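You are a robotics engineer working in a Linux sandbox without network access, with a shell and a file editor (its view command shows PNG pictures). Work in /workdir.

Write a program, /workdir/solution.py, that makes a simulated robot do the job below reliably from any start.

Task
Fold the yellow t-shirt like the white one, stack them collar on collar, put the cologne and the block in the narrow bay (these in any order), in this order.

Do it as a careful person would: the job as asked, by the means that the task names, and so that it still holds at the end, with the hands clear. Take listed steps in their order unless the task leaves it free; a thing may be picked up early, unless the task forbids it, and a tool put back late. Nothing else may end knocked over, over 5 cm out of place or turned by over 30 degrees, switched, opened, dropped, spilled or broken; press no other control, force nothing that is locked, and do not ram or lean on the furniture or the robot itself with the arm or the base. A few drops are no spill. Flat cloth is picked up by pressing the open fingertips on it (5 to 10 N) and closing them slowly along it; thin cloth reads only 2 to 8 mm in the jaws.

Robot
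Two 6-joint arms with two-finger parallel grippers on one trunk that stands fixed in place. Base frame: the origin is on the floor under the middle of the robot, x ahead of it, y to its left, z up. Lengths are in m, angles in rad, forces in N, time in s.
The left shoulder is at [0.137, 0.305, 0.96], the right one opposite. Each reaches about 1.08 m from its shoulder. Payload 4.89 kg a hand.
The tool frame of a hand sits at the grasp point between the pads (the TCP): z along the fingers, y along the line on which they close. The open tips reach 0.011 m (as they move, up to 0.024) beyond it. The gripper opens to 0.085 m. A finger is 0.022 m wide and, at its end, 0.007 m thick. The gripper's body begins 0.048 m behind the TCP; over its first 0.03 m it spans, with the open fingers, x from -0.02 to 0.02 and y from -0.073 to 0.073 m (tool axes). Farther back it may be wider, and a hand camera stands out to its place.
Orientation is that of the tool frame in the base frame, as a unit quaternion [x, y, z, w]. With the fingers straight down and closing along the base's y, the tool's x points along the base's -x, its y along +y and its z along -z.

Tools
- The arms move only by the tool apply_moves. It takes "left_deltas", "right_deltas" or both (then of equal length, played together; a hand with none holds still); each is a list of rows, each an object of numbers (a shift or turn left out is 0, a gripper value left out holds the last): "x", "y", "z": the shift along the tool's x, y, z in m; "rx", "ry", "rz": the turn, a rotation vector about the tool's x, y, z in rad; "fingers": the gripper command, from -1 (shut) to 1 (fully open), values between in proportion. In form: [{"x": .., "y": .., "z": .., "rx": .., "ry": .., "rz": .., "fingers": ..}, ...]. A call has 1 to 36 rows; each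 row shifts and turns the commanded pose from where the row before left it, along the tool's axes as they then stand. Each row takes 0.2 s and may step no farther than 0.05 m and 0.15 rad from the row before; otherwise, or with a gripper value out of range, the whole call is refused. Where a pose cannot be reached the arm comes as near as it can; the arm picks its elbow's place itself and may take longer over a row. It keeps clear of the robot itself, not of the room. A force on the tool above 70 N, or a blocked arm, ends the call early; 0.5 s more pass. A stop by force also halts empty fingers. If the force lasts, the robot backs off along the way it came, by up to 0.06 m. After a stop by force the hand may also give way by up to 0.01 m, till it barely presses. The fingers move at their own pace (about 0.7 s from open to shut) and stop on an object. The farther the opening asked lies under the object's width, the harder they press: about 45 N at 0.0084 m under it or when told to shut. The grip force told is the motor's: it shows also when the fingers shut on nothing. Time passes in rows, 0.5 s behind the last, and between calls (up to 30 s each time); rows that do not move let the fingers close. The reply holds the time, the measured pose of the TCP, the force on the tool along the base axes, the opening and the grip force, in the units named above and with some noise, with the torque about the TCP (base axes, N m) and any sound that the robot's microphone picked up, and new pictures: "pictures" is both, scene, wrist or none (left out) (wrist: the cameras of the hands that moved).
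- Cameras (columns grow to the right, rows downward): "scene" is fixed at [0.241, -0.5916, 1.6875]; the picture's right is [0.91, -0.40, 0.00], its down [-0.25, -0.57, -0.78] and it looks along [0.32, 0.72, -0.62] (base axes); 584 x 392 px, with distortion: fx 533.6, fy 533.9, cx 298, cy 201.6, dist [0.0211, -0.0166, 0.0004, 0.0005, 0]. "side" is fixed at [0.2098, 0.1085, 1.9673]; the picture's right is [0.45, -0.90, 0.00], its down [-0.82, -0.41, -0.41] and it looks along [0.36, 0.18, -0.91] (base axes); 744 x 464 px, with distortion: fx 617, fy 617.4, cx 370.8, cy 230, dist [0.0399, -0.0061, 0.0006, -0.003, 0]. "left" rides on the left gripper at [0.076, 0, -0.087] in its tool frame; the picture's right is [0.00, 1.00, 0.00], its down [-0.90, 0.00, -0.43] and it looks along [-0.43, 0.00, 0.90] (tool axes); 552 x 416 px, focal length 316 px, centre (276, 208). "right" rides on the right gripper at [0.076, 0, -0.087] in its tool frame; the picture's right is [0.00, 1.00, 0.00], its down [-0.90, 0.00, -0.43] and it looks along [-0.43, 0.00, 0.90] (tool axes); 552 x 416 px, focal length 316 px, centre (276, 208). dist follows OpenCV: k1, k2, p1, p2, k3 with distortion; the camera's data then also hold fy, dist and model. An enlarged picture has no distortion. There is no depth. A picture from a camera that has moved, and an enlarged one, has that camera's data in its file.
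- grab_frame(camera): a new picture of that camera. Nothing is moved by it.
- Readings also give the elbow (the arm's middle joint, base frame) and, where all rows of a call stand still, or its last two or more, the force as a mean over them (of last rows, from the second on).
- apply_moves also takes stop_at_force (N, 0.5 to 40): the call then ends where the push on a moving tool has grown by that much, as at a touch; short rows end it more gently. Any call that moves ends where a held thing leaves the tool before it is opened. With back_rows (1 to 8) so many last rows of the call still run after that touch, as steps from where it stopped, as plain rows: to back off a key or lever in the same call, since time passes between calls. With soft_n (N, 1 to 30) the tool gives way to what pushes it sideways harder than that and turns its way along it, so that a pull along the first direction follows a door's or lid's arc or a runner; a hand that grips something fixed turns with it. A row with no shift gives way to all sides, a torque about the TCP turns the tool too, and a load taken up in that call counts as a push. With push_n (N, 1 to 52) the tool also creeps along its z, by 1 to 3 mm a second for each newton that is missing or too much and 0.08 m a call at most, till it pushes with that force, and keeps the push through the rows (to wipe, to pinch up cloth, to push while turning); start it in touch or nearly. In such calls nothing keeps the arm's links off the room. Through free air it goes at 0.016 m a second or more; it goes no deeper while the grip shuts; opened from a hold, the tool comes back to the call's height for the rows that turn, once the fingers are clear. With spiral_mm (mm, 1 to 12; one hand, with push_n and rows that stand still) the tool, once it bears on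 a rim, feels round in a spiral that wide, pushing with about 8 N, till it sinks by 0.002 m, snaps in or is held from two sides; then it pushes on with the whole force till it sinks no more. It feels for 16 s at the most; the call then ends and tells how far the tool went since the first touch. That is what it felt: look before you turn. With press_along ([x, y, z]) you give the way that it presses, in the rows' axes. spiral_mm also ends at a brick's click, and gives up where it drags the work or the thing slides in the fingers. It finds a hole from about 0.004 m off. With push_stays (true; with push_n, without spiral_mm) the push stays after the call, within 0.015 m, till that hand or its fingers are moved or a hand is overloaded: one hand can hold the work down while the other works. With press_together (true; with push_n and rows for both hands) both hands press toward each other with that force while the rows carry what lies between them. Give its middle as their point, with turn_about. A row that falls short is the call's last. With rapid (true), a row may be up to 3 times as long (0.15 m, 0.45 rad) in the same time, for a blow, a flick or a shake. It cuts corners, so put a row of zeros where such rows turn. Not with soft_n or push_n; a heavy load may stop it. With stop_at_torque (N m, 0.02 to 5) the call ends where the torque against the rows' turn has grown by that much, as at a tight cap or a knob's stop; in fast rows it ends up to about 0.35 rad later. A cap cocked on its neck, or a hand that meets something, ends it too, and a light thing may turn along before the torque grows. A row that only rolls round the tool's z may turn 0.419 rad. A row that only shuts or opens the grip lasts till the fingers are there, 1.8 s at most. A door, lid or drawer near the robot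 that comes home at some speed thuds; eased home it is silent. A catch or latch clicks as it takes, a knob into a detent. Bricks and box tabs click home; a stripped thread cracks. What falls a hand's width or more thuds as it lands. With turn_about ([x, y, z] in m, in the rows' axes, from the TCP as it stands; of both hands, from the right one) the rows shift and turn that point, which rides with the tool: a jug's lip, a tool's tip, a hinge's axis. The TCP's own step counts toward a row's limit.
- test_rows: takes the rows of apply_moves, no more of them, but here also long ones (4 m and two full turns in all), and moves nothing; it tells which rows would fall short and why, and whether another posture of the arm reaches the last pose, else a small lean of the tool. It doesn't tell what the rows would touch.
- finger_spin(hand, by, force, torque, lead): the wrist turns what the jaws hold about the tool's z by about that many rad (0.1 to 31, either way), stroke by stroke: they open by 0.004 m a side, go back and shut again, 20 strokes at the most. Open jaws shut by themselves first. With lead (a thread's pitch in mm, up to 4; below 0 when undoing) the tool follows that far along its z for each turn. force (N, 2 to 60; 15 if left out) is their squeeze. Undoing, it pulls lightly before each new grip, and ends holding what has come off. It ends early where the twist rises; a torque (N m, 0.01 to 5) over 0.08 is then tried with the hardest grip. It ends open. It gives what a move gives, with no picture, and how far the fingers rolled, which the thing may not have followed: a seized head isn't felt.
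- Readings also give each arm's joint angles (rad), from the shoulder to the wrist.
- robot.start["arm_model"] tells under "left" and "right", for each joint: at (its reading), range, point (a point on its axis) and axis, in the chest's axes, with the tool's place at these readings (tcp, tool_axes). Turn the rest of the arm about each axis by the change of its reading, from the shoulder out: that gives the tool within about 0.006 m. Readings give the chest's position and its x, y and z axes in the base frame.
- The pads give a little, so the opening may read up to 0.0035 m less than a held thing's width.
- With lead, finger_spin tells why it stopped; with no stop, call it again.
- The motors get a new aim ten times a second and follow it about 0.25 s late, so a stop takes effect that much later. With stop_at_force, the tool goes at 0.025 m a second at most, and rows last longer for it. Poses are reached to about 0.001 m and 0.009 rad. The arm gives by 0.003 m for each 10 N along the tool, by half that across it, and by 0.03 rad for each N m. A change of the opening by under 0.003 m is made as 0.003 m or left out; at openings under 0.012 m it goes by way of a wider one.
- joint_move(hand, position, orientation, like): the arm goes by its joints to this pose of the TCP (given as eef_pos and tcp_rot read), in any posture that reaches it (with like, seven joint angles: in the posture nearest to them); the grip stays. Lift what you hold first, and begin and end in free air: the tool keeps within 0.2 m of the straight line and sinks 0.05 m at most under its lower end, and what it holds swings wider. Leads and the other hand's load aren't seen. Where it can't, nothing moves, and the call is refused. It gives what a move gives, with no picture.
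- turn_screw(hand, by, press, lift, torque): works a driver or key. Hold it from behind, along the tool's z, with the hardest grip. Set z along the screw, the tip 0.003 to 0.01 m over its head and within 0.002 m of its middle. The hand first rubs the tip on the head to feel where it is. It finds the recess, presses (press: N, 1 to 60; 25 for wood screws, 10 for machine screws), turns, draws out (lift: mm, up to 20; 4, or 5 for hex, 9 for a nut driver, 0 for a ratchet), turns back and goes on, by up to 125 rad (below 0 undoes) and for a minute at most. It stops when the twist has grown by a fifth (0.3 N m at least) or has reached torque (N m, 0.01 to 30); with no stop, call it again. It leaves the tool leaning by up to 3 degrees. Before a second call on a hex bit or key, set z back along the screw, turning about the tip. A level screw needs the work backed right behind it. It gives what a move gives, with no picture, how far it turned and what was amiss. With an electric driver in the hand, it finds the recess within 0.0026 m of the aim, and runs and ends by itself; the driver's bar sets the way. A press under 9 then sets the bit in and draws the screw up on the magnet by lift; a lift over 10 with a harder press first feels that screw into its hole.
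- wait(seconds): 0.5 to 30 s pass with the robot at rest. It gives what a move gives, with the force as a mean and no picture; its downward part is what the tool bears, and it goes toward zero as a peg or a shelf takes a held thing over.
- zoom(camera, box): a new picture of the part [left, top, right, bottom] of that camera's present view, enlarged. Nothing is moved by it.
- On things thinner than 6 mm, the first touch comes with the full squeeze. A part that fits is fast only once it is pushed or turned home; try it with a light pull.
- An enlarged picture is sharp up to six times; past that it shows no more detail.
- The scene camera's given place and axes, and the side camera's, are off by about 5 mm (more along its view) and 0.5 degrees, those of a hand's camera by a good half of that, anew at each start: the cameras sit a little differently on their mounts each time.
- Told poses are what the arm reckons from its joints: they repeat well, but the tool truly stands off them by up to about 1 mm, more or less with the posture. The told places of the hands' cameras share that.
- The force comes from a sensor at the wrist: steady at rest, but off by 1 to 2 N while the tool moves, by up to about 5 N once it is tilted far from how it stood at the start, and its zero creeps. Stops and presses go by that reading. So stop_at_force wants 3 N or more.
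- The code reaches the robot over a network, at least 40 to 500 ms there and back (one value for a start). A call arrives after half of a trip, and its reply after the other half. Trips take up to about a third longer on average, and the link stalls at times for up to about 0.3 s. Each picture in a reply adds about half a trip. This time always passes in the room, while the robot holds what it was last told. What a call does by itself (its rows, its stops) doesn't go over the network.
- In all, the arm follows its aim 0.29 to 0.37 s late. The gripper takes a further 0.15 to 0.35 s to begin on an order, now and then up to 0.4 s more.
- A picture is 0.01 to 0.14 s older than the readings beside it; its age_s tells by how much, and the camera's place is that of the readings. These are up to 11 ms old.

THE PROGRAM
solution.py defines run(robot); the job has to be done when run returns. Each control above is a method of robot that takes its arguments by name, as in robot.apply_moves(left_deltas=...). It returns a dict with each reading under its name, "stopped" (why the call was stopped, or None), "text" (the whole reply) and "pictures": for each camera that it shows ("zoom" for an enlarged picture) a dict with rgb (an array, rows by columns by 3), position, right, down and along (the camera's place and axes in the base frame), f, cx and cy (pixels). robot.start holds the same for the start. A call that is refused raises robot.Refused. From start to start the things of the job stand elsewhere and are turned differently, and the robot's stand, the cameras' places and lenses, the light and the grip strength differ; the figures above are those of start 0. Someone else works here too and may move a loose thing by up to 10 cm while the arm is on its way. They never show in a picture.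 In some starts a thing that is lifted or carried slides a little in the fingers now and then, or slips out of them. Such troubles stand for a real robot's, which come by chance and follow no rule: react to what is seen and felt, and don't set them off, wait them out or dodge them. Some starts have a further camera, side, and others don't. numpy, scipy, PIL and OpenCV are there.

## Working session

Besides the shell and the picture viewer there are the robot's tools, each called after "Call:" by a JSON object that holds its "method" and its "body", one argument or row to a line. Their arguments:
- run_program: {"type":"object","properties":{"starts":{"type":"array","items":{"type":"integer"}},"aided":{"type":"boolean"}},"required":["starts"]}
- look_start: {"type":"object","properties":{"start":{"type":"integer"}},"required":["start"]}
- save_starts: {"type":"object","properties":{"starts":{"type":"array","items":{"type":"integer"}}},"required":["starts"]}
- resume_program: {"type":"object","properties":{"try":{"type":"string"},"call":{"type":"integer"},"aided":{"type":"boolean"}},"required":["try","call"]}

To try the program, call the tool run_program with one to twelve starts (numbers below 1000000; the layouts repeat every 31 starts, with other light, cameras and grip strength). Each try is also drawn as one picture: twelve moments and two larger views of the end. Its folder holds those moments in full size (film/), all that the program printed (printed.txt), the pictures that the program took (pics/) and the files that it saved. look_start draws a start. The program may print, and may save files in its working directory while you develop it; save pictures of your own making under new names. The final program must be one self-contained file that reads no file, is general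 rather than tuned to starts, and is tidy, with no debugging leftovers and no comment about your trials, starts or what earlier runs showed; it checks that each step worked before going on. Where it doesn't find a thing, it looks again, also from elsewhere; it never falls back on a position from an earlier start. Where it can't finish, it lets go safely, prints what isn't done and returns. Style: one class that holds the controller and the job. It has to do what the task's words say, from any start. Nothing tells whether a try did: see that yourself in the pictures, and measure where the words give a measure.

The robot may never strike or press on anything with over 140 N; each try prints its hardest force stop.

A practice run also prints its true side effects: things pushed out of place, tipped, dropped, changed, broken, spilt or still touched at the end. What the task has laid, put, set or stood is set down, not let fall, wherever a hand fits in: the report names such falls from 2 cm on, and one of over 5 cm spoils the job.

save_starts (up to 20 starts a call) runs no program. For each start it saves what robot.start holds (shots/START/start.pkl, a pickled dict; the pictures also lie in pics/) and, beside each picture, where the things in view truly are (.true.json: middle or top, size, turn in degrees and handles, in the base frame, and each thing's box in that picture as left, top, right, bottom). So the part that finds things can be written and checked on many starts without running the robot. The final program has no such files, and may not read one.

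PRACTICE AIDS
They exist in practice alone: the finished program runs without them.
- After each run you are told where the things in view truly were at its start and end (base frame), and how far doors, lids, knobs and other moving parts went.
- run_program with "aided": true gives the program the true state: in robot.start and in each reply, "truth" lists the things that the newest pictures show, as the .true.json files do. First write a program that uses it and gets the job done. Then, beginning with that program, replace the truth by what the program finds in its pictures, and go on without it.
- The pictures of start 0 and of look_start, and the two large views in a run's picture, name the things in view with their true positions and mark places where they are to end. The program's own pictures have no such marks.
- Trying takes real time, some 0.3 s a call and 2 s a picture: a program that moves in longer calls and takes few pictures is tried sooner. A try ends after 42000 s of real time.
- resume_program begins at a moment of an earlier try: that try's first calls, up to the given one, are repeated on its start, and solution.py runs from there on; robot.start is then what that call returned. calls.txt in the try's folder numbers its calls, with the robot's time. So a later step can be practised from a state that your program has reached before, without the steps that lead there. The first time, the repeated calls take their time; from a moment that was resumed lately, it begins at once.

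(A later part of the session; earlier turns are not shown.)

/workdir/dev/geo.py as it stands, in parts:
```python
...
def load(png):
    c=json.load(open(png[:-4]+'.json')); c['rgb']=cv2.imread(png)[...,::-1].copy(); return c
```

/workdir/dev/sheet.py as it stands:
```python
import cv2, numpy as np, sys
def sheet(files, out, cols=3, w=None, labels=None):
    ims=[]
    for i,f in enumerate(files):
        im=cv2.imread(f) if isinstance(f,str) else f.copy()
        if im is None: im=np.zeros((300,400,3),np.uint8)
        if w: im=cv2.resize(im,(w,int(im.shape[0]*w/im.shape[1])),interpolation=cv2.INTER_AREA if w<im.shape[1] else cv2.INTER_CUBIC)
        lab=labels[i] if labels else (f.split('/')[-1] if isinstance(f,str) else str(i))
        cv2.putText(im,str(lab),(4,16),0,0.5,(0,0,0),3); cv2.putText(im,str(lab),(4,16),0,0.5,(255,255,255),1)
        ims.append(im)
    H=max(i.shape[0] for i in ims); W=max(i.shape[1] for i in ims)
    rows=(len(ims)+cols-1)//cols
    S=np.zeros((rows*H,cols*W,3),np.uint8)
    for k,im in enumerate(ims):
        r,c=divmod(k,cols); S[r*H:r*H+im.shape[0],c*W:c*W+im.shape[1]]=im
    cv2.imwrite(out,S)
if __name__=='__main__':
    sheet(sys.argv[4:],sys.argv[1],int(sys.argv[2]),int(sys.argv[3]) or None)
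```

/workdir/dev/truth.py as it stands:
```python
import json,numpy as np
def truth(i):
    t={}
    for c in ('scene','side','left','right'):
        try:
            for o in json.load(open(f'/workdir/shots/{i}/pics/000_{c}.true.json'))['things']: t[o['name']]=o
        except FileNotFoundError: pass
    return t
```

```bash
cd /workdir; cat src/d_cloth.py dev/devjob.py dev/e4.py dev/build.sh
```

```text
    # ---------------------------------------------------------------- seeing the shirt

    def see_shirt(self):
        """A map of the yellow shirt from above, pieced together from as many views as it takes."""
        hand = self.nearer_hand(self.shirt_at)
        self.travel({h: self.view_pose(h, self.shirt_at, 0.52) if h == hand else self.home(h) for h in HANDS}, 0.1)
        picture = self.snap(hand)
        if self.blob(picture, 'yellow') is None:
            self.shirt_at = self.unproject(*self.search('yellow', [self.snap('scene')]), self.z + 0.01)
            picture = self.look(self.shirt_at, 0.52)
            hand = self.nearer_hand(self.shirt_at)
        grid = self.grid(self.shirt_at, 0.9, MAP_STEP)
        rgb, valid = self.rectify(picture, grid, self.z + 0.004)
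        for _ in range(4):
            mask = self.shirt_mask(rgb, valid)
            if not mask.any():
                raise Failed('the yellow t-shirt is out of sight')
            self.sharpen(hand, picture, grid, rgb, mask)
            cut = morph(mask, cv2.MORPH_DILATE, 4) & ~valid
            if cut.sum() < 40:
                break
            picture = self.look(grid[largest(cut)].mean(0), 0.52, hand)
            more, seen = self.rectify(picture, grid, self.z + 0.004)
            rgb[seen & ~valid] = more[seen & ~valid]
            valid |= seen
        mask = self.shirt_mask(rgb, valid)
        outline = max(cv2.findContours(mask.astype(np.uint8), cv2.RETR_EXTERNAL, cv2.CHAIN_APPROX_NONE)[0], key=len)
        outline = self.place_of(grid, outline[:, 0])
        self.shirt_at, self.shirt_outline = grid[mask].mean(0), outline[::8]
        return dict(grid=grid, rgb=rgb, mask=mask, outline=outline, area=mask.sum() * MAP_STEP ** 2)

    def shirt_mask(self, rgb, valid):
        yellow = morph(self.coloured(rgb, 'yellow') & valid, cv2.MORPH_OPEN, 2)
        yellow |= self.coloured(rgb, 'orange') & valid & morph(yellow, cv2.MORPH_CLOSE, 25)
        return ndimage.binary_fill_holes(largest(morph(yellow, cv2.MORPH_CLOSE, 1)))

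    def sharpen(self, hand, picture, grid, rgb, mask):
        """Redraw the shirt's part of the map from an enlarged picture."""
        pixels = self.project(picture, at_height(grid[mask][::20], self.z))
        size = np.array(picture['rgb'].shape[1::-1])
        box = np.concatenate([np.clip(pixels.min(0) - 12, 0, size - 40), np.clip(pixels.max(0) + 12, 40, size)])
        zoomed = self.prepare(self.robot.zoom(camera=hand, box=[int(v) for v in box])['pictures']['zoom'], hand)
        more, seen = self.rectify(zoomed, grid, self.z + 0.004)
        rgb[seen] = more[seen]

    # ---------------------------------------------------------------- handling cloth

    def pinch_pose(self, hand, place, across=None, opening=0.04, strictness=1.0):
        """(cost, pose) for pinching the cloth at a place, with the jaws closing along 'across' if they can."""
        yaws = (0.0 if across is None else angle_of(across)) + np.radians(np.arange(0, 360, 7.5))
        tilts = np.arange(-0.5, 0.76, 0.05)
        poses = self.upright_poses(hand, place, self.z + 0.002, yaws, tilts, opening)
        room = self.clearance(poses)
        cost = 0.6 * abs(tilts) + 0.1 * abs(poses[..., 3] - self.bearing(hand, place)) + 30 * np.maximum(0.015 - room, 0)
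        if across is not None:
            cost += strictness * 2 * np.arcsin(np.minimum(abs(heading(poses[..., 3]) @ unit(across)), 1)) ** 2
        cost[~self.feasible(hand, poses, 0.005) | (room < 0.003)] = np.inf
        best = np.unravel_index(cost.argmin(), cost.shape)
        return cost[best], poses[best]

    def pinch(self, poses, thickness=0.012):
        """Press the open fingertips on the cloth and close them along it; true if all hands hold cloth."""
        self.travel({hand: self.shifted(pose, z=self.z + thickness + 0.004) for hand, pose in poses.items()}, 0.1)
        for hand in poses:
            self.touch_down([hand], thickness + 0.012)
        paths = {}
        for hand, pose in poses.items():
            down = self.now(hand)
            paths[hand] = [self.shifted(down, [0, 0, rise], opening=pose[6] * part)
                           for rise, part in ((-0.0012, 1.0), (-0.0008, 0.7), (-0.0003, 0.4), (0.0, 0.1), (0.0, 0.0))]
        self.move(paths, rest=3)
        return all(self.holds_cloth(hand) for hand in poses)

    def holds_cloth(self, hand):
        return self.width(hand) > 0.0008

    def release(self, hands, opening=0.045, away=None):
        """Open the jaws and draw the hands up, each along its 'away' first."""
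        paths = {}
        for hand in hands:
            pose = self.shifted(self.now(hand), opening=opening)
            step = away[hand] if away else np.zeros(2)
            paths[hand] = [pose] * 5 + [self.shifted(pose, [*step, 0.02]), self.shifted(pose, [*step, 0.1])]
        self.move(paths)

    def drag(self, place, goal, hand):
        """Pull the cloth at a place across the table to the goal."""
        cost, pose = self.pinch_pose(hand, place)
        if not np.isfinite(cost):
            raise Failed('the shirt is out of reach')
        if self.pinch({hand: pose}, 0.03):
            shut = self.shifted(pose, opening=0.0)
            end = self.pose(hand, at_height(goal, self.z + 0.012), pose[3], opening=0.0)
            self.move({hand: [self.shifted(shut, z=self.z + 0.04), self.within_reach(hand, self.shifted(end, z=self.z + 0.04)),
                              self.within_reach(hand, end)]}, speed=0.18)
            self.shirt_at = self.shirt_at + (goal - place) / 2
        self.release([hand])

    def bring_within_reach(self, place, hand):
        """Let the other hand pull a place of the cloth to where this hand can pinch it."""
        helper, = set(HANDS) - {hand}
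        spots = self.grid(place, 1.2, 0.01).reshape(-1, 2)
        spots = spots[(self.table_margin(spots) > 0.05) & (self.outside(self.tray, spots) > 0.06)
                      & (self.distance(helper, spots) < 1.02)]
        cost = length(spots - place) + 5 * np.maximum(self.distance(hand, spots) - 0.985, 0)
        self.note('pulling the shirt within reach of the %s hand' % hand)
        self.drag(place, spots[cost.argmin()], helper)

    def plan_lay(self, hold, side=None, span=None, things=True):
        """Where two hands best lay down a hanging shirt; side tells to which side of their line it comes to lie."""
        span = span or hold['span']
        half = np.array(hold['half'])
        shape = np.concatenate([half, half[::-1] * [1, -1]])
        shape = np.concatenate([np.linspace(a, b, 4)[:-1] for a, b in zip(shape, np.roll(shape, -1, 0))] + [[shape.mean(0)]])
        inner = shape * [1, 0] + np.clip(shape, -0.15, 0.15) * [0, 1]
        ends = self.grid(self.table['corner'] + self.table['size'] / 2 @ self.table['axes'], 1.4, 0.02).reshape(-1, 2)
        ends = ends[(self.table_margin(ends) > 0) & (self.outside(self.tray, ends) > 0.02)
                    & (np.maximum(*(self.distance(hand, ends) for hand in HANDS)) < 1.25)]
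        best = dict(slack=-np.inf)
        for angle in np.radians(np.arange(0, 360, 6)):
            axes = np.array([heading(angle), left_of(heading(angle))])
            for sign in (side,) if side else (1, -1):
                across = {'left': sign * axes[1], 'right': -sign * axes[1]}
                if (across['left'] @ unit(self.arms['left']['base'] - self.arms['right']['base'])[:2]) < 0.2:
                    continue
                last = {hand: ends + across[hand] * span / 2 for hand in HANDS}
                first = {hand: last[hand] - hold['travel'] * axes[0] for hand in HANDS}
                slack = np.min([np.minimum(1.045 - self.distance(hand, last[hand]), 1.055 - self.distance(hand, first[hand]))
                                for hand in HANDS], 0)
                for along, out in hold['next']:
                    for hand in HANDS:
                        slack = np.minimum(slack, 1.045 - self.distance(hand, ends + along * axes[0] + out * across[hand]))
                keep = np.flatnonzero(slack > best['slack'])
                if not len(keep):
                    continue
                cover = ends[keep, None] + shape @ axes
                limits = [slack[keep], self.table_margin(cover).min(1) + 0.02, self.outside(self.tray, cover).min(1),
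                          self.table_margin(ends[keep, None] + inner @ axes).min(1) - 0.01,
                          1.03 - np.minimum(*(self.distance(hand, cover) for hand in HANDS)).max(1)]
                limits += [self.table['size'][1] - 0.08 - self.on_table(points[hand][keep])[:, 1]
                           for points in (first, last) for hand in HANDS]
                if things:
                    limits += [length(cover - thing['place']).min(1) - 0.05 for thing in self.things.values()]
                worst = np.min(limits, 0)
                i = worst.argmax()
                if worst[i] > best['slack']:
                    best = dict(slack=worst[i], side=sign, along=axes[0], cover=cover[i],
                                **{hand: (first[hand][keep[i]], last[hand][keep[i]]) for hand in HANDS})
        return best

    def spread(self, poses, hold, side=None):
        """Lift the shirt with both hands, pull it taut between them and lay it down flat."""
        span = length(poses['left'][:2] - poses['right'][:2])
        plan = self.plan_lay(hold, side)
        if not self.pinch(poses, hold['thickness']):
            self.release(HANDS)
            return False
        line = angle_of(poses['left'][:2] - poses['right'][:2])
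        top = self.z + hold['hang']

        def held(places, z):
            turn = wrap(angle_of(places['left'] - places['right']) - line)
            result = {}
            for hand in HANDS:
                pose = self.pose(hand, at_height(places[hand], z), 0.0, opening=0.0)
                pose[3] = np.clip(poses[hand][3] + turn - self.bearing(hand, pose), -2.6, 2.6) + self.bearing(hand, pose)
                pose[4:6] = 0.25 * unit(sum(places.values()) / 2 - places[hand])
                result[hand] = self.within_reach(hand, pose)
            return result

        def narrowed(places, width):
            far = max(HANDS, key=lambda hand: self.distance(hand, places[hand]))
            return {hand: places[far] + unit(places[hand] - places[far]) * width for hand in HANDS}

        def play(*stages, **options):
            return self.move({hand: [stage[hand] for stage in stages] for hand in HANDS}, **options)

        start = {hand: plan[hand][0] for hand in HANDS}
        loose = narrowed(start, min(span - 0.02, hold['span']))
        halfway = {hand: 0.7 * poses[hand][:2] + 0.3 * loose[hand] for hand in HANDS}
        play({hand: self.shifted(self.now(hand), [0, 0, 0.03]) for hand in HANDS},
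             held(halfway, self.z + 0.6 * hold['hang']), held(loose, top))
        apart = unit(start['left'] - start['right'])
        stretch = (hold['longest'] - length(loose['left'] - loose['right'])) / 2
        play({hand: self.shifted(self.now(hand), apart * sign * stretch) for hand, sign in zip(HANDS, (1, -1))},
             stop_at_force=3.5)
        span = length(self.now('left')[:2] - self.now('right')[:2]) - 0.012
        self.note('the shirt hangs %.2f m wide' % span)
        plan = self.plan_lay(hold, plan['side'], span)
        stages = [held({hand: plan[hand][0] * (1 - part) + plan[hand][1] * part for hand in HANDS},
                       top - drop * (hold['hang'] - 0.014)) for part, drop in ((0, 0), (0.2, 0.2), (0.6, 0.58), (0.96, 0.95), (1, 1))]
        play(*stages)
        held_on = all(self.holds_cloth(hand) for hand in HANDS)
        self.release(HANDS, away={hand: 0.01 * plan['along'] for hand in HANDS})
        self.shirt_at, self.shirt_top = plan['cover'][-1], 0.04
        return held_on


import time, pickle, traceback
np.set_printoptions(precision=3, suppress=True, linewidth=200)
class Dev(Job):
    def __init__(s, robot):
        s.t0=time.time(); s.truth={}; s.n=0; Job.__init__(s, robot); s.read(robot.start)
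    def read(s, reply):
        t=reply.get('truth')
        if t:
            for o in (t['things'] if isinstance(t,dict) else t): s.truth[o['name']]=o
        if reply.get('stopped') and 'as much as was asked' not in reply['stopped']: print('      STOP',reply['stopped'][:150])
        if 'left_eef_pos' in reply and len(reply['text'].split('clock:')[0])>3 and not reply.get('stopped'): print('      TEXT',reply['text'].split('clock:')[0][:200])
        return Job.read(s, reply)
    def note(s, text): print('%6.1f|%4.0f %s'%(s.state['clock'],time.time()-s.t0,text), flush=True)
    def move(s, paths, **kw):
        r=Job.move(s, paths, **kw)
        if not r:
            for h in paths:
                e=length(s.now(h)[:3]-paths[h][-1][:3])
                if e>0.012: s.note('  off by %.3f %s at %s'%(e,h,paths[h][-1]))
        return r
    def pinch(s, poses, *a, **k):
        r=Job.pinch(s, poses, *a, **k); s.note('  pinch '+' '.join('%s %s w%.4f F%.1f'%(h,s.now(h)[:6],s.width(h),s.state[h+'_force'][2]) for h in poses)); return r
    def see_shirt(s):
        v=Job.see_shirt(s); s.n+=1; y=s.truth.get('yellow t-shirt')
        pickle.dump(dict(centre=v['grid'].mean((0,1)),rgb=np.clip(v['rgb'],0,255).astype(np.uint8),mask=np.packbits(v['mask']),truth=y,table=s.table,tray=s.tray,pile=s.pile,things=s.things,z=s.z,clock=s.state['clock']),open('see%02d.pkl'%s.n,'wb'))
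        s.note('  see%02d area %.4f %s'%(s.n,v['area'],(y['lies_open'],y['top_z']) if y else '')); return v
    def report(s):
        T=s.truth
        for n,t in s.things.items():
            if n in T: print('   ',n,t['place'],'err',t['place']-T[n]['centre'][:2],'tilt',T[n]['tilt'])
        if 'narrow bay' in T: print('    bay err',s.bay['centre']-T['narrow bay']['top'][:2],s.bay['size'],'pile err',s.pile['centre']-T['folded white t-shirt']['centre'][:2],s.pile['size'],'%.1f'%(np.degrees(angle_of(s.pile['along']))-T['narrow bay']['yaw']),'table',s.table['corner'],s.table['size'])
def run(robot):
    j=Dev(robot); j.survey(); j.report(); j.see_shirt(); j.clear_work_area(); j.see_shirt(); j.report()
#!/bin/bash
# usage: build.sh [dev tail]
cd /workdir; cat src/[a-y]_*.py ${1:-src/z_run.py} > solution.py; python3 -m py_compile solution.py
```

Call:
{"method": "run_program", "body": {
  "starts": [0,2,4,10,11,13,19,20,22,26,29,30],
  "aided": true
}}

```text
start 0: the program ran to its end; ended at 74 s after 37 calls; force stops 0; side effects: none; picture: runs/007_start0/film.png
truly, at the start (base frame, m): yellow t-shirt middle [0.765, 0.331, 0.766], its own corners (two of the hem, then the upper outer ends) [[0.784, 0.334, 0.741], [0.726, 0.368, 0.741], [0.69, 0.389, 0.745], [0.858, 0.299, 0.741]], the middle of its top edge [0.709, 0.432, 0.741], 24% lying open; cologne middle [0.957, 0.074, 0.785], turned 121.0 degrees; narrow bay top [0.488, 0.579, 0.744], turned 61.0 degrees; block middle [0.83, 0.054, 0.76], turned 76.0 degrees; teal gift tray middle [0.555, 0.702, 0.757], turned -29.0 degrees; folded white t-shirt middle [0.573, 0.735, 0.754], turned -29.0 degrees; toy car middle [0.615, -0.629, 0.831], turned -126.0 degrees; box lid middle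 [0.459, -0.785, 0.897], turned -135.0 degrees; ball of jute twine middle [0.771, -0.474, 0.837], turned -117.0 degrees; gift box middle [0.459, -0.785, 0.848], turned -135.0 degrees
truly, at the end (base frame, m): yellow t-shirt middle [0.765, 0.331, 0.766], its own corners (two of the hem, then the upper outer ends) [[0.784, 0.334, 0.741], [0.726, 0.368, 0.741], [0.69, 0.389, 0.745], [0.858, 0.299, 0.741]], the middle of its top edge [0.709, 0.432, 0.741], 24% lying open; cologne middle [0.91, -0.037, 0.785], turned 112.0 degrees; narrow bay top [0.488, 0.579, 0.744], turned 61.0 degrees; block middle [0.81, 0.805, 0.76], turned 121.0 degrees; toy car middle [0.615, -0.629, 0.831], turned -126.0 degrees; ball of jute twine middle [0.771, -0.474, 0.837], turned -117.0 degrees; gift box middle [0.459, -0.785, 0.848], turned -135.0 degrees
  13.1|  11 the table is 0.740 m high
    cologne [0.955 0.075] err [-0.002  0.001] tilt 0
    block [0.828 0.056] err [-0.002  0.002] tilt 0
    bay err [-0.004  0.001] [0.239 0.076] pile err [-0.004 -0.002] [0.218 0.178] 1.5 table [0.179 0.626] [1.2  0.62]
  24.0|  21   see01 area 0.0350 (0.24, 0.813)
  24.0|  21 parking the cologne
  45.9|  37 parking the block
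  73.5|  60   see02 area 0.0350 (0.24, 0.813)
    cologne [ 0.909 -0.036] err [-0.001  0.001] tilt 0
    block [0.809 0.803] err [-0.001 -0.002] tilt 0
    bay err [-0.004  0.001] [0.239 0.076] pile err [-0.004 -0.002] [0.218 0.178] 1.5 table [0.179 0.626] [1.2  0.62]

start 2: the program crashed; ended at 58 s after 29 calls; force stops 0; side effects: none; picture: runs/007_start2/film.png
truly, at the start (base frame, m): yellow t-shirt middle [0.8, -0.295, 0.766], its own corners (two of the hem, then the upper outer ends) [[0.816, -0.284, 0.741], [0.749, -0.28, 0.741], [0.707, -0.278, 0.745], [0.898, -0.281, 0.741]], the middle of its top edge [0.704, -0.231, 0.741], 24% lying open; cologne middle [0.903, -0.535, 0.785], turned -105.0 degrees; narrow bay top [0.58, -0.099, 0.744], turned 64.0 degrees; block middle [1.014, -0.369, 0.76], turned 32.0 degrees; folded white t-shirt middle [0.659, 0.06, 0.754], turned -26.0 degrees; teal gift tray middle [0.642, 0.026, 0.757], turned -26.0 degrees
truly, at the end (base frame, m): yellow t-shirt middle [0.8, -0.295, 0.766], its own corners (two of the hem, then the upper outer ends) [[0.816, -0.284, 0.741], [0.749, -0.28, 0.741], [0.707, -0.278, 0.745], [0.898, -0.281, 0.741]], the middle of its top edge [0.704, -0.231, 0.741], 24% lying open; cologne middle [0.903, -0.535, 0.785], turned -105.0 degrees; narrow bay top [0.58, -0.099, 0.744], turned 64.0 degrees; block middle [1.014, -0.369, 0.76], turned 32.0 degrees; folded white t-shirt middle [0.659, 0.06, 0.754], turned -26.0 degrees; teal gift tray middle [0.642, 0.026, 0.757], turned -26.0 degrees
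  16.8|  13 the table is 0.740 m high
Traceback (most recent call last):
  File "solution.py", line 1055, in run
    j=Dev(robot); j.survey(); j.report(); j.see_shirt(); j.clear_work_area(); j.see_shirt(); j.report()
                  ~~~~~~~~^^
  File "solution.py", line 610, in survey
    self.find_thing(name, pictures[-1:] + [close])
    ~~~~~~~~~~~~~~~^^^^^^^^^^^^^^^^^^^^^^^^^^^^^^^
  File "solution.py", line 669, in find_thing
    raise Failed('the %s was not found standing on the table' % name)
<run_path>.Failed: the cologne was not found standing on the table

start 4: the program ran to its end; ended at 45 s after 25 calls; force stops 0; side effects: none; picture: runs/007_start4/film.png
truly, at the start (base frame, m): yellow t-shirt middle [0.735, -0.361, 0.766], its own corners (two of the hem, then the upper outer ends) [[0.753, -0.366, 0.741], [0.713, -0.312, 0.741], [0.688, -0.279, 0.745], [0.808, -0.427, 0.741]], the middle of its top edge [0.722, -0.247, 0.741], 24% lying open; cologne middle [0.953, -0.48, 0.785], turned 9.0 degrees; narrow bay top [0.639, 0.096, 0.744], turned -4.0 degrees; block middle [0.678, -0.736, 0.76], turned -150.0 degrees; teal gift tray middle [0.779, 0.087, 0.757], turned -94.0 degrees; folded white t-shirt middle [0.817, 0.085, 0.754], turned -94.0 degrees
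truly, at the end (base frame, m): yellow t-shirt middle [0.735, -0.361, 0.766], its own corners (two of the hem, then the upper outer ends) [[0.753, -0.366, 0.741], [0.713, -0.312, 0.741], [0.688, -0.279, 0.745], [0.808, -0.427, 0.741]], the middle of its top edge [0.722, -0.247, 0.741], 24% lying open; cologne middle [0.982, -0.686, 0.785], turned -4.0 degrees; narrow bay top [0.639, 0.096, 0.744], turned -4.0 degrees; block middle [0.678, -0.736, 0.76], turned -150.0 degrees
  12.9|  10 the table is 0.740 m high
    cologne [ 0.949 -0.476] err [-0.004  0.004] tilt 0
    block [ 0.681 -0.733] err [0.003 0.003] tilt 0
    bay err [-0.004  0.001] [0.239 0.076] pile err [-0.008  0.001] [0.218 0.178] 2.4 table [0.566 0.264] [1.19  0.615]
  20.0|  18   see01 area 0.0346 (0.24, 0.813)
  20.0|  18 parking the cologne
  44.2|  38   see02 area 0.0346 (0.24, 0.813)
    cologne [ 0.986 -0.687] err [ 0.004 -0.001] tilt 0
    block [ 0.681 -0.733] err [0.003 0.003] tilt 0
    bay err [-0.004  0.001] [0.239 0.076] pile err [-0.008  0.001] [0.218 0.178] 2.4 table [0.566 0.264] [1.19  0.615]

start 10: the program crashed; ended at 47 s after 27 calls; force stops 0; side effects: none; picture: runs/007_start10/film.png
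truly, at the start (base frame, m): yellow t-shirt middle [0.81, 0.45, 0.766], its own corners (two of the hem, then the upper outer ends) [[0.828, 0.456, 0.741], [0.765, 0.478, 0.741], [0.725, 0.492, 0.745], [0.908, 0.436, 0.741]], the middle of its top edge [0.735, 0.537, 0.741], 24% lying open; cologne middle [0.864, 0.328, 0.785], turned -13.0 degrees; narrow bay top [0.501, 0.581, 0.744], turned 60.0 degrees; block middle [0.97, 0.199, 0.76], turned 83.0 degrees; teal gift tray middle [0.571, 0.702, 0.757], turned -30.0 degrees; folded white t-shirt middle [0.59, 0.735, 0.754], turned -30.0 degrees
truly, at the end (base frame, m): yellow t-shirt middle [0.81, 0.45, 0.766], its own corners (two of the hem, then the upper outer ends) [[0.828, 0.456, 0.741], [0.765, 0.478, 0.741], [0.725, 0.492, 0.745], [0.908, 0.436, 0.741]], the middle of its top edge [0.735, 0.537, 0.741], 24% lying open; cologne middle [0.864, 0.328, 0.785], turned -13.0 degrees; narrow bay top [0.501, 0.581, 0.744], turned 60.0 degrees; block middle [0.97, 0.199, 0.76], turned 83.0 degrees; toy car middle [0.615, -0.559, 0.831], turned -126.0 degrees; box lid middle [0.46, -0.714, 0.897], turned -135.0 degrees; gift box middle [0.46, -0.714, 0.848], turned -135.0 degrees; folded white t-shirt middle [0.59, 0.735, 0.754], turned -30.0 degrees; teal gift tray middle [0.571, 0.702, 0.757], turned -30.0 degrees; ball of jute twine middle [0.771, -0.403, 0.837], turned -117.0 degrees
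  13.9|  13 the table is 0.740 m high
Traceback (most recent call last):
  File "solution.py", line 1055, in run
    j=Dev(robot); j.survey(); j.report(); j.see_shirt(); j.clear_work_area(); j.see_shirt(); j.report()
                  ~~~~~~~~^^
  File "solution.py", line 610, in survey
    self.find_thing(name, pictures[-1:] + [close])
    ~~~~~~~~~~~~~~~^^^^^^^^^^^^^^^^^^^^^^^^^^^^^^^
  File "solution.py", line 669, in find_thing
    raise Failed('the %s was not found standing on the table' % name)
<run_path>.Failed: the cologne was not found standing on the table

start 11: the program crashed; ended at 53 s after 27 calls; force stops 0; side effects: none; picture: runs/007_start11/film.png
truly, at the start (base frame, m): yellow t-shirt middle [0.842, -0.241, 0.766], its own corners (two of the hem, then the upper outer ends) [[0.861, -0.239, 0.741], [0.806, -0.201, 0.741], [0.771, -0.178, 0.745], [0.933, -0.279, 0.741]], the middle of its top edge [0.793, -0.137, 0.741], 24% lying open; cologne middle [0.953, -0.435, 0.785], turned 93.0 degrees; narrow bay top [0.584, -0.085, 0.744], turned 55.0 degrees; block middle [1.069, -0.543, 0.76], turned -117.0 degrees; teal gift tray middle [0.664, 0.03, 0.757], turned -35.0 degrees; folded white t-shirt middle [0.685, 0.061, 0.754], turned -35.0 degrees
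truly, at the end (base frame, m): yellow t-shirt middle [0.842, -0.241, 0.766], its own corners (two of the hem, then the upper outer ends) [[0.861, -0.239, 0.741], [0.806, -0.201, 0.741], [0.771, -0.178, 0.745], [0.933, -0.279, 0.741]], the middle of its top edge [0.793, -0.137, 0.741], 24% lying open; cologne middle [0.953, -0.435, 0.785], turned 93.0 degrees; narrow bay top [0.584, -0.085, 0.744], turned 55.0 degrees; block middle [1.069, -0.543, 0.76], turned -117.0 degrees; folded white t-shirt middle [0.685, 0.061, 0.754], turned -35.0 degrees; teal gift tray middle [0.664, 0.03, 0.757], turned -35.0 degrees
  14.8|  14 the table is 0.741 m high
Traceback (most recent call last):
  File "solution.py", line 1055, in run
    j=Dev(robot); j.survey(); j.report(); j.see_shirt(); j.clear_work_area(); j.see_shirt(); j.report()
                  ~~~~~~~~^^
  File "solution.py", line 610, in survey
    self.find_thing(name, pictures[-1:] + [close])
    ~~~~~~~~~~~~~~~^^^^^^^^^^^^^^^^^^^^^^^^^^^^^^^
  File "solution.py", line 669, in find_thing
    raise Failed('the %s was not found standing on the table' % name)
<run_path>.Failed: the cologne was not found standing on the table

start 13: the program ran to its end; ended at 215 s after 181 calls; force stops 0; side effects: none; picture: runs/007_start13/film.png
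truly, at the start (base frame, m): yellow t-shirt middle [0.855, 0.421, 0.766], its own corners (two of the hem, then the upper outer ends) [[0.868, 0.435, 0.741], [0.802, 0.424, 0.741], [0.76, 0.417, 0.745], [0.947, 0.455, 0.741]], the middle of its top edge [0.748, 0.462, 0.741], 24% lying open; cologne middle [0.963, 0.342, 0.785], turned -113.0 degrees; narrow bay top [0.444, 0.519, 0.744], turned 42.0 degrees; block middle [0.998, 0.259, 0.76], turned -63.0 degrees; teal gift tray middle [0.547, 0.613, 0.757], turned -48.0 degrees; folded white t-shirt middle [0.575, 0.639, 0.754], turned -48.0 degrees
truly, at the end (base frame, m): yellow t-shirt middle [0.855, 0.421, 0.766], its own corners (two of the hem, then the upper outer ends) [[0.868, 0.435, 0.741], [0.802, 0.424, 0.741], [0.76, 0.417, 0.745], [0.947, 0.455, 0.741]], the middle of its top edge [0.748, 0.462, 0.741], 24% lying open; cologne middle [0.963, 0.342, 0.785], turned -113.0 degrees; narrow bay top [0.444, 0.519, 0.744], turned 42.0 degrees; block middle [0.805, 0.81, 0.76], turned 32.0 degrees; toy car middle [0.65, -0.594, 0.831], turned -126.0 degrees; box lid middle [0.495, -0.75, 0.897], turned -135.0 degrees; gift box middle [0.495, -0.75, 0.848], turned -135.0 degrees; ball of jute twine middle [0.806, -0.439, 0.837], turned -117.0 degrees
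  13.7|  11 the table is 0.740 m high
    cologne [0.961 0.342] err [-0.002  0.   ] tilt 0
    block [0.997 0.26 ] err [-0.001  0.001] tilt 0
    bay err [-0.003  0.001] [0.24  0.076] pile err [-0.004 -0.001] [0.218 0.178] 2.2 table [0.211 0.669] [1.195 0.62 ]
  25.3|  21   see01 area 0.0357 (0.24, 0.813)
  25.3|  21 parking the block
  48.5|  40 parking the cologne
  89.9|  72 parking the cologne
 130.6| 103 parking the cologne
 171.6| 134 parking the cologne
 215.0| 168   see02 area 0.0356 (0.24, 0.813)
    cologne [0.961 0.343] err [-0.002  0.001] tilt 0
    block [0.803 0.809] err [-0.002 -0.001] tilt 0
    bay err [-0.003  0.001] [0.24  0.076] pile err [-0.004 -0.001] [0.218 0.178] 2.2 table [0.211 0.669] [1.195 0.62 ]

start 19: the program ran to its end; ended at 61 s after 35 calls; force stops 0; side effects: none; picture: runs/007_start19/film.png
truly, at the start (base frame, m): yellow t-shirt middle [0.865, -0.361, 0.766], its own corners (two of the hem, then the upper outer ends) [[0.88, -0.372, 0.741], [0.862, -0.308, 0.741], [0.85, -0.268, 0.745], [0.91, -0.449, 0.741]], the middle of its top edge [0.894, -0.25, 0.741], 24% lying open; cologne middle [0.962, -0.608, 0.785], turned 130.0 degrees; narrow bay top [0.783, 0.067, 0.744], turned -13.0 degrees; block middle [0.855, -0.606, 0.76], turned -168.0 degrees
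truly, at the end (base frame, m): yellow t-shirt middle [0.865, -0.361, 0.766], its own corners (two of the hem, then the upper outer ends) [[0.88, -0.372, 0.741], [0.862, -0.308, 0.741], [0.85, -0.268, 0.745], [0.91, -0.449, 0.741]], the middle of its top edge [0.894, -0.25, 0.741], 24% lying open; cologne middle [0.956, -0.745, 0.785], turned 114.0 degrees; narrow bay top [0.783, 0.067, 0.744], turned -13.0 degrees; block middle [0.839, -0.725, 0.76], turned 157.0 degrees
  13.0|  12 the table is 0.740 m high
    cologne [ 0.967 -0.611] err [ 0.005 -0.003] tilt 0
    block [ 0.86  -0.608] err [ 0.005 -0.002] tilt 0
    bay err [0.001 0.001] [0.237 0.075] pile err [-0.005  0.001] [0.218 0.178] 2.3 table [0.619 0.267] [1.2   0.615]
  20.8|  21   see01 area 0.0356 (0.24, 0.813)
  20.8|  22 parking the cologne
  39.7|  37 parking the block
  60.2|  54   see02 area 0.0356 (0.24, 0.813)
    cologne [ 0.963 -0.747] err [ 0.007 -0.002] tilt 0
    block [ 0.842 -0.726] err [ 0.003 -0.001] tilt 0
    bay err [0.001 0.001] [0.237 0.075] pile err [-0.005  0.001] [0.218 0.178] 2.3 table [0.619 0.267] [1.2   0.615]

start 20: the program ran to its end; ended at 81 s after 37 calls; force stops 0; side effects: none; picture: runs/007_start20/film.png
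truly, at the start (base frame, m): yellow t-shirt middle [0.654, 0.516, 0.766], its own corners (two of the hem, then the upper outer ends) [[0.67, 0.526, 0.741], [0.604, 0.535, 0.741], [0.562, 0.539, 0.745], [0.752, 0.523, 0.741]], the middle of its top edge [0.562, 0.586, 0.741], 24% lying open; cologne middle [0.767, 0.151, 0.785], turned -81.0 degrees; narrow bay top [0.413, 0.664, 0.744], turned 31.0 degrees; block middle [0.832, 0.315, 0.76], turned 174.0 degrees; teal gift tray middle [0.533, 0.736, 0.757], turned -59.0 degrees; folded white t-shirt middle [0.565, 0.755, 0.754], turned -59.0 degrees
truly, at the end (base frame, m): yellow t-shirt middle [0.654, 0.516, 0.766], its own corners (two of the hem, then the upper outer ends) [[0.67, 0.526, 0.741], [0.604, 0.535, 0.741], [0.562, 0.539, 0.745], [0.752, 0.523, 0.741]], the middle of its top edge [0.562, 0.586, 0.741], 24% lying open; cologne middle [0.919, -0.013, 0.785], turned -100.0 degrees; narrow bay top [0.413, 0.664, 0.744], turned 31.0 degrees; block middle [0.74, 0.865, 0.76], turned -150.0 degrees; toy car middle [0.544, -0.559, 0.831], turned -126.0 degrees; box lid middle [0.389, -0.714, 0.897], turned -135.0 degrees; ball of jute twine middle [0.7, -0.403, 0.837], turned -117.0 degrees; gift box middle [0.389, -0.714, 0.848], turned -135.0 degrees
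  15.0|  12 the table is 0.739 m high
    cologne [0.762 0.16 ] err [-0.005  0.009] tilt 0
    block [0.831 0.317] err [-0.001  0.002] tilt 0
    bay err [0.    0.001] [0.241 0.075] pile err [-0.002 -0.001] [0.217 0.179] 0.6 table [0.106 0.691] [1.2  0.62]
  27.2|  22   see01 area 0.0350 (0.24, 0.813)
  27.2|  23 parking the cologne
  51.4|  41 parking the block
  80.0|  64   see02 area 0.0350 (0.24, 0.813)
    cologne [ 0.92  -0.013] err [ 0.001 -0.   ] tilt 0
    block [0.741 0.866] err [0.001 0.001] tilt 0
    bay err [0.    0.001] [0.241 0.075] pile err [-0.002 -0.001] [0.217 0.179] 0.6 table [0.106 0.691] [1.2  0.62]

start 22: the program crashed; ended at 38 s after 25 calls; force stops 0; side effects: none; picture: runs/007_start22/film.png
truly, at the start (base frame, m): yellow t-shirt middle [0.678, 0.467, 0.766], its own corners (two of the hem, then the upper outer ends) [[0.697, 0.472, 0.741], [0.636, 0.5, 0.741], [0.598, 0.517, 0.745], [0.774, 0.444, 0.741]], the middle of its top edge [0.613, 0.562, 0.741], 24% lying open; cologne middle [0.978, 0.143, 0.785], turned 128.0 degrees; narrow bay top [0.419, 0.673, 0.744], turned 60.0 degrees; block middle [0.823, 0.127, 0.76], turned -32.0 degrees; box lid middle [0.424, -0.679, 0.897], turned -135.0 degrees; toy car middle [0.58, -0.523, 0.831], turned -126.0 degrees; gift box middle [0.424, -0.679, 0.848], turned -135.0 degrees; teal gift tray middle [0.49, 0.794, 0.757], turned -30.0 degrees; ball of jute twine middle [0.735, -0.368, 0.837], turned -117.0 degrees; folded white t-shirt middle [0.509, 0.827, 0.754], turned -30.0 degrees
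truly, at the end (base frame, m): yellow t-shirt middle [0.678, 0.467, 0.766], its own corners (two of the hem, then the upper outer ends) [[0.697, 0.472, 0.741], [0.636, 0.5, 0.741], [0.598, 0.517, 0.745], [0.774, 0.444, 0.741]], the middle of its top edge [0.613, 0.562, 0.741], 24% lying open; cologne middle [0.978, 0.143, 0.785], turned 128.0 degrees; narrow bay top [0.419, 0.673, 0.744], turned 60.0 degrees; block middle [0.823, 0.127, 0.76], turned -32.0 degrees; toy car middle [0.58, -0.523, 0.831], turned -126.0 degrees; box lid middle [0.424, -0.679, 0.897], turned -135.0 degrees; gift box middle [0.424, -0.679, 0.848], turned -135.0 degrees; folded white t-shirt middle [0.509, 0.827, 0.754], turned -30.0 degrees; teal gift tray middle [0.49, 0.794, 0.757], turned -30.0 degrees; ball of jute twine middle [0.735, -0.368, 0.837], turned -117.0 degrees
  11.7|  11 the table is 0.740 m high
Traceback (most recent call last):
  File "solution.py", line 1055, in run
    j=Dev(robot); j.survey(); j.report(); j.see_shirt(); j.clear_work_area(); j.see_shirt(); j.report()
                  ~~~~~~~~^^
  File "solution.py", line 610, in survey
    self.find_thing(name, pictures[-1:] + [close])
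    ~~~~~~~~~~~~~~~^^^^^^^^^^^^^^^^^^^^^^^^^^^^^^^
  File "solution.py", line 669, in find_thing
    raise Failed('the %s was not found standing on the table' % name)
<run_path>.Failed: the cologne was not found standing on the table

start 26: the program crashed; ended at 78 s after 42 calls; force stops 0; side effects: none; picture: runs/007_start26/film.png
truly, at the start (base frame, m): yellow t-shirt middle [0.756, -0.204, 0.766], its own corners (two of the hem, then the upper outer ends) [[0.773, -0.213, 0.741], [0.747, -0.151, 0.741], [0.73, -0.113, 0.745], [0.811, -0.286, 0.741]], the middle of its top edge [0.771, -0.09, 0.741], 24% lying open; cologne middle [0.869, -0.534, 0.785], turned 1.0 degrees; narrow bay top [0.753, 0.065, 0.744], turned -7.0 degrees; block middle [0.722, -0.554, 0.76], turned 71.0 degrees; teal gift tray middle [0.892, 0.049, 0.757], turned -97.0 degrees
truly, at the end (base frame, m): yellow t-shirt middle [0.756, -0.204, 0.766], its own corners (two of the hem, then the upper outer ends) [[0.773, -0.213, 0.741], [0.747, -0.151, 0.741], [0.73, -0.113, 0.745], [0.811, -0.286, 0.741]], the middle of its top edge [0.771, -0.09, 0.741], 24% lying open; cologne middle [0.869, -0.534, 0.785], turned 1.0 degrees; narrow bay top [0.753, 0.065, 0.744], turned -7.0 degrees; block middle [0.665, -0.775, 0.76], turned 64.0 degrees; teal gift tray middle [0.892, 0.049, 0.757], turned -97.0 degrees; folded white t-shirt middle [0.93, 0.045, 0.754], turned -97.0 degrees
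  14.1|  13 the table is 0.740 m high
    cologne [ 0.865 -0.531] err [-0.004  0.003] tilt 0
    block [ 0.719 -0.557] err [-0.003 -0.003] tilt 0
    bay err [-0.    -0.001] [0.24  0.074] pile err [-0.007  0.   ] [0.217 0.178] 2.6 table [0.565 0.313] [1.195 0.615]
  21.7|  22   see01 area 0.0348 (0.24, 0.813)
  21.7|  22 parking the block
  45.3|  39 parking the cologne
Traceback (most recent call last):
  File "solution.py", line 1055, in run
    j=Dev(robot); j.survey(); j.report(); j.see_shirt(); j.clear_work_area(); j.see_shirt(); j.report()
                                                         ~~~~~~~~~~~~~~~~~^^
  File "solution.py", line 821, in clear_work_area
    if self.carry(name, goal):
       ~~~~~~~~~~^^^^^^^^^^^^
  File "solution.py", line 743, in carry
    self.find_thing(name)
    ~~~~~~~~~~~~~~~^^^^^^
  File "solution.py", line 669, in find_thing
    raise Failed('the %s was not found standing on the table' % name)
<run_path>.Failed: the cologne was not found standing on the table

start 29: the program crashed; ended at 92 s after 50 calls; force stops 0; side effects: none; picture: runs/007_start29/film.png
truly, at the start (base frame, m): yellow t-shirt middle [0.829, -0.274, 0.766], its own corners (two of the hem, then the upper outer ends) [[0.848, -0.273, 0.741], [0.794, -0.234, 0.741], [0.759, -0.21, 0.745], [0.919, -0.314, 0.741]], the middle of its top edge [0.782, -0.169, 0.741], 24% lying open; cologne middle [0.85, -0.479, 0.785], turned 0.0 degrees; narrow bay top [0.728, 0.027, 0.744], turned 11.0 degrees; block middle [0.706, -0.453, 0.76], turned -156.0 degrees
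truly, at the end (base frame, m): yellow t-shirt middle [0.829, -0.274, 0.766], its own corners (two of the hem, then the upper outer ends) [[0.848, -0.273, 0.741], [0.794, -0.234, 0.741], [0.759, -0.21, 0.745], [0.919, -0.314, 0.741]], the middle of its top edge [0.782, -0.169, 0.741], 24% lying open; cologne middle [0.85, -0.479, 0.785], turned 0.0 degrees; narrow bay top [0.728, 0.027, 0.744], turned 11.0 degrees; block middle [0.637, -0.723, 0.76], turned 150.0 degrees; folded white t-shirt middle [0.902, 0.059, 0.754], turned -79.0 degrees; teal gift tray middle [0.866, 0.052, 0.757], turned -79.0 degrees
  13.6|  12 the table is 0.739 m high
    cologne [ 0.844 -0.479] err [-0.006  0.   ] tilt 0
    block [ 0.708 -0.457] err [ 0.002 -0.004] tilt 0
    bay err [-0.002 -0.   ] [0.239 0.075] pile err [-0.005 -0.001] [0.218 0.178] 0.7 table [0.563 0.317] [1.2   0.625]
  24.1|  24   see01 area 0.0348 (0.24, 0.813)
  24.1|  24 parking the block
  48.5|  41 parking the cologne
Traceback (most recent call last):
  File "solution.py", line 1055, in run
    j=Dev(robot); j.survey(); j.report(); j.see_shirt(); j.clear_work_area(); j.see_shirt(); j.report()
                                                         ~~~~~~~~~~~~~~~~~^^
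  File "solution.py", line 821, in clear_work_area
    if self.carry(name, goal):
       ~~~~~~~~~~^^^^^^^^^^^^
  File "solution.py", line 743, in carry
    self.find_thing(name)
    ~~~~~~~~~~~~~~~^^^^^^
  File "solution.py", line 669, in find_thing
    raise Failed('the %s was not found standing on the table' % name)
<run_path>.Failed: the cologne was not found standing on the table

start 30: the program ran to its end; ended at 152 s after 105 calls; force stops 0; side effects: none; picture: runs/007_start30/film.png
truly, at the start (base frame, m): yellow t-shirt middle [0.861, -0.414, 0.766], its own corners (two of the hem, then the upper outer ends) [[0.875, -0.426, 0.741], [0.864, -0.36, 0.741], [0.856, -0.319, 0.745], [0.897, -0.506, 0.741]], the middle of its top edge [0.901, -0.306, 0.741], 24% lying open; cologne middle [0.795, -0.545, 0.785], turned -137.0 degrees; narrow bay top [0.709, -0.029, 0.744], turned 0.0 degrees; block middle [0.71, -0.708, 0.76], turned 12.0 degrees; teal gift tray middle [0.849, -0.029, 0.757], turned -90.0 degrees
truly, at the end (base frame, m): yellow t-shirt middle [0.861, -0.414, 0.766], its own corners (two of the hem, then the upper outer ends) [[0.875, -0.426, 0.741], [0.864, -0.36, 0.741], [0.856, -0.319, 0.745], [0.897, -0.506, 0.741]], the middle of its top edge [0.901, -0.306, 0.741], 24% lying open; cologne middle [0.795, -0.545, 0.785], turned -137.0 degrees; narrow bay top [0.709, -0.029, 0.744], turned 0.0 degrees; block middle [0.671, -0.78, 0.76], turned -30.0 degrees
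  14.4|  12 the table is 0.740 m high
    cologne [ 0.79  -0.547] err [-0.005 -0.002] tilt 0
    block [ 0.707 -0.707] err [-0.003  0.001] tilt 0
    bay err [-0.003  0.   ] [0.238 0.075] pile err [-0.009  0.001] [0.216 0.178] 0.0 table [0.612 0.221] [1.2  0.62]
  22.1|  19   see01 area 0.0352 (0.24, 0.813)
  22.1|  19 parking the block
  44.2|  35 parking the cologne
  66.4|  52 parking the cologne
  88.8|  69 parking the cologne
 124.1|  94 parking the cologne
 150.8| 113   see02 area 0.0352 (0.24, 0.813)
    cologne [ 0.79  -0.546] err [-0.005 -0.001] tilt 0
    block [ 0.669 -0.78 ] err [-0.002  0.   ] tilt 0
    bay err [-0.003  0.   ] [0.238 0.075] pile err [-0.009  0.001] [0.216 0.178] 0.0 table [0.612 0.221] [1.2  0.62]
```

```bash
cd /workdir; sed -n 255,280p src/b_see.py; cat dev/lib.py dev/t_room.py; ls runs/007_start2/pics runs/007_start13/pics | head -80; cat runs/007_start13/calls.txt | sed -n 25,50p | cut -c1-200
```

```text
        count, labels, stats, _ = cv2.connectedComponentsWithStats(morph(mask, cv2.MORPH_DILATE, scale * 0.016).astype(np.uint8))
        best = None
        for label in 1 + np.argsort(-stats[1:, cv2.CC_STAT_AREA])[:4]:
            pixels = np.argwhere(mask & (labels == label))[:, ::-1].astype(np.float32)
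            if len(pixels) < (0.012 * scale) ** 2:
                continue
            hull = cv2.convexHull(pixels)
            area = cv2.contourArea(hull)

            def mismatch(v):
                model = cv2.convexHull(self.project(picture, self.solid(name, *v, self.z + floor)).astype(np.float32))
                common = cv2.intersectConvexConvex(hull, model)[0]
                return 1 - common / (area + cv2.contourArea(model) - common)

            middle = self.unproject(picture, pixels.mean(0), self.z + floor + 0.028)
            for yaw in (0.0, 0.52, 1.05) if name == 'block' else (0.0,):
                start = np.array([*middle, yaw])
                fit = optimize.minimize(mismatch, start, method='Nelder-Mead', options=dict(
                    initial_simplex=start + np.vstack([np.zeros(3), np.diag([0.006, 0.006, 0.25])]), xatol=3e-3, fatol=2e-3))
                if best is None or 1 - fit.fun > best[0]:
                    best = (1 - fit.fun, fit.x[:2], fit.x[2])
        return best
import glob,pickle,sys,time,json
sys.path.insert(0,'/workdir/dev')
from sheet import sheet
from truth import truth
exec(''.join(open(f).read() for f in sorted(glob.glob('/workdir/src/[a-y]_*.py'))))
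np.set_printoptions(precision=3,suppress=True,linewidth=220)
class Fake:
    def __init__(s,i): s.start=pickle.load(open(f'/workdir/shots/{i}/start.pkl','rb'))
def bgr(a): return np.clip(a,0,255).astype(np.uint8)[...,::-1].copy()
def poly(j,im,grid,pts,col,closed=True,t=1): cv2.polylines(im,[np.round(j.cell_of(grid,pts)).astype(np.int32)],closed,col,t)
def boxpts(b): return b['centre']+np.array([[1,1],[1,-1],[-1,-1],[-1,1]])*b['size']/2@np.array([b['along'],left_of(b['along'])])
def tablepts(t): return t['corner']+np.array([[0,0],[1,0],[1,1],[0,1]])*t['size']@t['axes']
from lib import *
T=pickle.load(open('/workdir/dev/tables.pkl','rb'))
def setup(i):
    j=Job(Fake(i)); j.z=0.74; j.table=T[i]; t=truth(i); b=t['narrow bay']; d=heading(np.radians(b['yaw'])); c=np.array(b['top'][:2])
    j.tray=dict(centre=c+0.14*d,along=d,size=np.array([0.362,0.246])); j.pile=dict(centre=c+0.177*d,along=d,size=np.array([0.229,0.189]))
    j.bay=dict(centre=c,along=left_of(d),size=np.array([0.24,0.076])); return j,t
if __name__=='__main__':
  ims=[]
  for i in range(31):
    j,t=setup(i)
    uv=np.stack(np.meshgrid(np.arange(0.2,1.2,0.015),np.arange(-0.1,0.62,0.015)),-1).reshape(-1,2); M=j.table['corner']+uv@j.table['axes']
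    g=j.grid([0.8,0],1.8,0.007); im=np.zeros(g.shape[:2]+(3,),np.uint8); poly(j,im,g,tablepts(j.table),(200,200,200)); poly(j,im,g,boxpts(j.tray),(200,200,0))
    out=[]
    for name,sep,trav,foot,col in(('hem',0.27,0.33,[(0.01,.15),(-.22,.15),(-.23,.2),(-.32,.24),(-.38,.07)],(0,255,255)),('slv',0.42,0.28,[(0.01,.23),(-.08,.2),(-.33,.15)],(0,100,255))):
        F=np.array(foot+[(a,-b) for a,b in foot[::-1]]); Fd=np.concatenate([np.linspace(a,b,4) for a,b in zip(F,np.roll(F,-1,0))])
        res=[]
        for th in np.radians(np.arange(-180,180,10)):
            d=heading(th); A=np.array([d,left_of(d)]); P=M[:,None]+Fd@A
            room=np.minimum(j.table_margin(P).min(1),j.outside(j.tray,P).min(1)-0.01)
            for s in(1,-1):
                r=np.max([j.distance(h,M+k*s*sep/2*A[1]-b*d) for h,k in(('left',1),('right',-1)) for b in(0,trav)],0)
                far=np.minimum(j.distance('left',P),j.distance('right',P)).max(1)
                sl=np.minimum(np.minimum(room,1.04-r),1.04-far); k=sl.argmax(); res.append((sl[k],s,th,M[k],A))
        for s in(1,-1):
            b=max([r for r in res if r[1]==s],key=lambda r:r[0]); out.append('%s%+d %.3f@%4.0f'%(name,s,b[0],np.degrees(wrap(b[2]-angle_of(j.table['axes'][0])))))
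            if s==1: poly(j,im,g,b[3]+F@b[4],col)
    print(i,' | '.join(out)); ims.append(im[:,30:220])
  sheet(ims,'/workdir/view/a.png',11)
runs/007_start13/pics:
000_left.json
000_left.png
000_right.json
000_right.png
000_scene.json
000_scene.png
000_side.json
000_side.png
002_left.json
002_left.png
005_left.json
005_left.png
006_scene.json
006_scene.png
011_left.json
011_left.png
014_left.json
014_left.png
016_left.json
016_left.png
019_left.json
019_left.png
020_zoom.json
020_zoom.png
022_left.json
022_left.png
036_left.json
036_left.png
039_left.json
039_left.png
041_left.json
041_left.png
043_left.json
043_left.png
046_left.json
046_left.png
048_left.json
048_left.png
050_left.json
050_left.png
053_left.json
053_left.png
055_left.json
055_left.png
057_left.json
057_left.png
060_left.json
060_left.png
062_left.json
062_left.png
065_left.json
065_left.png
067_left.json
067_left.png
069_left.json
069_left.png
072_left.json
072_left.png
074_left.json
074_left.png
076_left.json
076_left.png
079_left.json
079_left.png
081_left.json
081_left.png
084_left.json
084_left.png
086_left.json
086_left.png
088_left.json
088_left.png
091_left.json
091_left.png
093_left.json
093_left.png
095_left.json
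095_left.png
098_left.json
25 47.0 s apply_moves
26 48.5 s apply_moves
27 51.9 s apply_moves
28 52.0 s grab_frame
29 54.2 s apply_moves
30 54.2 s grab_frame
31 55.8 s apply_moves
32 55.9 s grab_frame
33 57.9 s apply_moves
34 58.0 s grab_frame
35 60.6 s apply_moves
36 60.6 s grab_frame
37 62.8 s apply_moves
38 62.9 s grab_frame
39 64.5 s apply_moves
40 64.5 s grab_frame
41 66.5 s apply_moves
42 66.6 s grab_frame
43 69.2 s apply_moves
44 69.3 s grab_frame
45 71.5 s apply_moves
46 71.5 s grab_frame
47 73.2 s apply_moves
48 73.2 s grab_frame
49 75.3 s apply_moves
50 75.4 s grab_frame
```

```bash
cd /workdir; cat runs/007_start13/pics/036_left.json; cat dev/sheet.py; cat > dev/t_cz.py <<'E'
from lib import *
import re,os
def loadpic(f):
    d=json.load(open(f[:-4]+'.json')); p={k:(np.array(v) if isinstance(v,list) else v) for k,v in d.items()}
    p['rgb']=cv2.imread(f)[...,::-1].copy(); return p
if __name__=='__main__':
    print(loadpic('/workdir/runs/007_start13/pics/036_left.png').keys())
E
cd dev; python3 t_cz.py; cd ..; python3 dev/sheet.py view/a.png 3 552 runs/007_start13/pics/036_left.png runs/007_start13/pics/039_left.png runs/007_start2/pics/011_right.png runs/007_start22/pics/011_*.png runs/007_start10/pics/011_left.png runs/007_start11/pics/011_right.png 2>&1 | tail -1
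```

```text
{"position": [0.8875, 0.3802, 0.9708], "right": [0.5028, 0.8641, 0.0224], "down": [0.76, -0.4543, 0.4648], "along": [0.4118, -0.2167, -0.8851], "f": 316.5, "cx": 276.0, "cy": 208.0, "age_s": 0.103}import cv2, numpy as np, sys
def sheet(files, out, cols=3, w=None, labels=None):
    ims=[]
    for i,f in enumerate(files):
        im=cv2.imread(f) if isinstance(f,str) else f.copy()
        if im is None: im=np.zeros((300,400,3),np.uint8)
        if w: im=cv2.resize(im,(w,int(im.shape[0]*w/im.shape[1])),interpolation=cv2.INTER_AREA if w<im.shape[1] else cv2.INTER_CUBIC)
        lab=labels[i] if labels else (f.split('/')[-1] if isinstance(f,str) else str(i))
        cv2.putText(im,str(lab),(4,16),0,0.5,(0,0,0),3); cv2.putText(im,str(lab),(4,16),0,0.5,(255,255,255),1)
        ims.append(im)
    H=max(i.shape[0] for i in ims); W=max(i.shape[1] for i in ims)
    rows=(len(ims)+cols-1)//cols
    S=np.zeros((rows*H,cols*W,3),np.uint8)
    for k,im in enumerate(ims):
        r,c=divmod(k,cols); S[r*H:r*H+im.shape[0],c*W:c*W+im.shape[1]]=im
    cv2.imwrite(out,S)
if __name__=='__main__':
    sheet(sys.argv[4:],sys.argv[1],int(sys.argv[2]),int(sys.argv[3]) or None)
dict_keys(['position', 'right', 'down', 'along', 'f', 'cx', 'cy', 'age_s', 'rgb'])
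[ WARN:0@0.027] global loadsave.cpp:275 findDecoder imread_('runs/007_start2/pics/011_right.png'): can't open/read file: check file path/integrity
```

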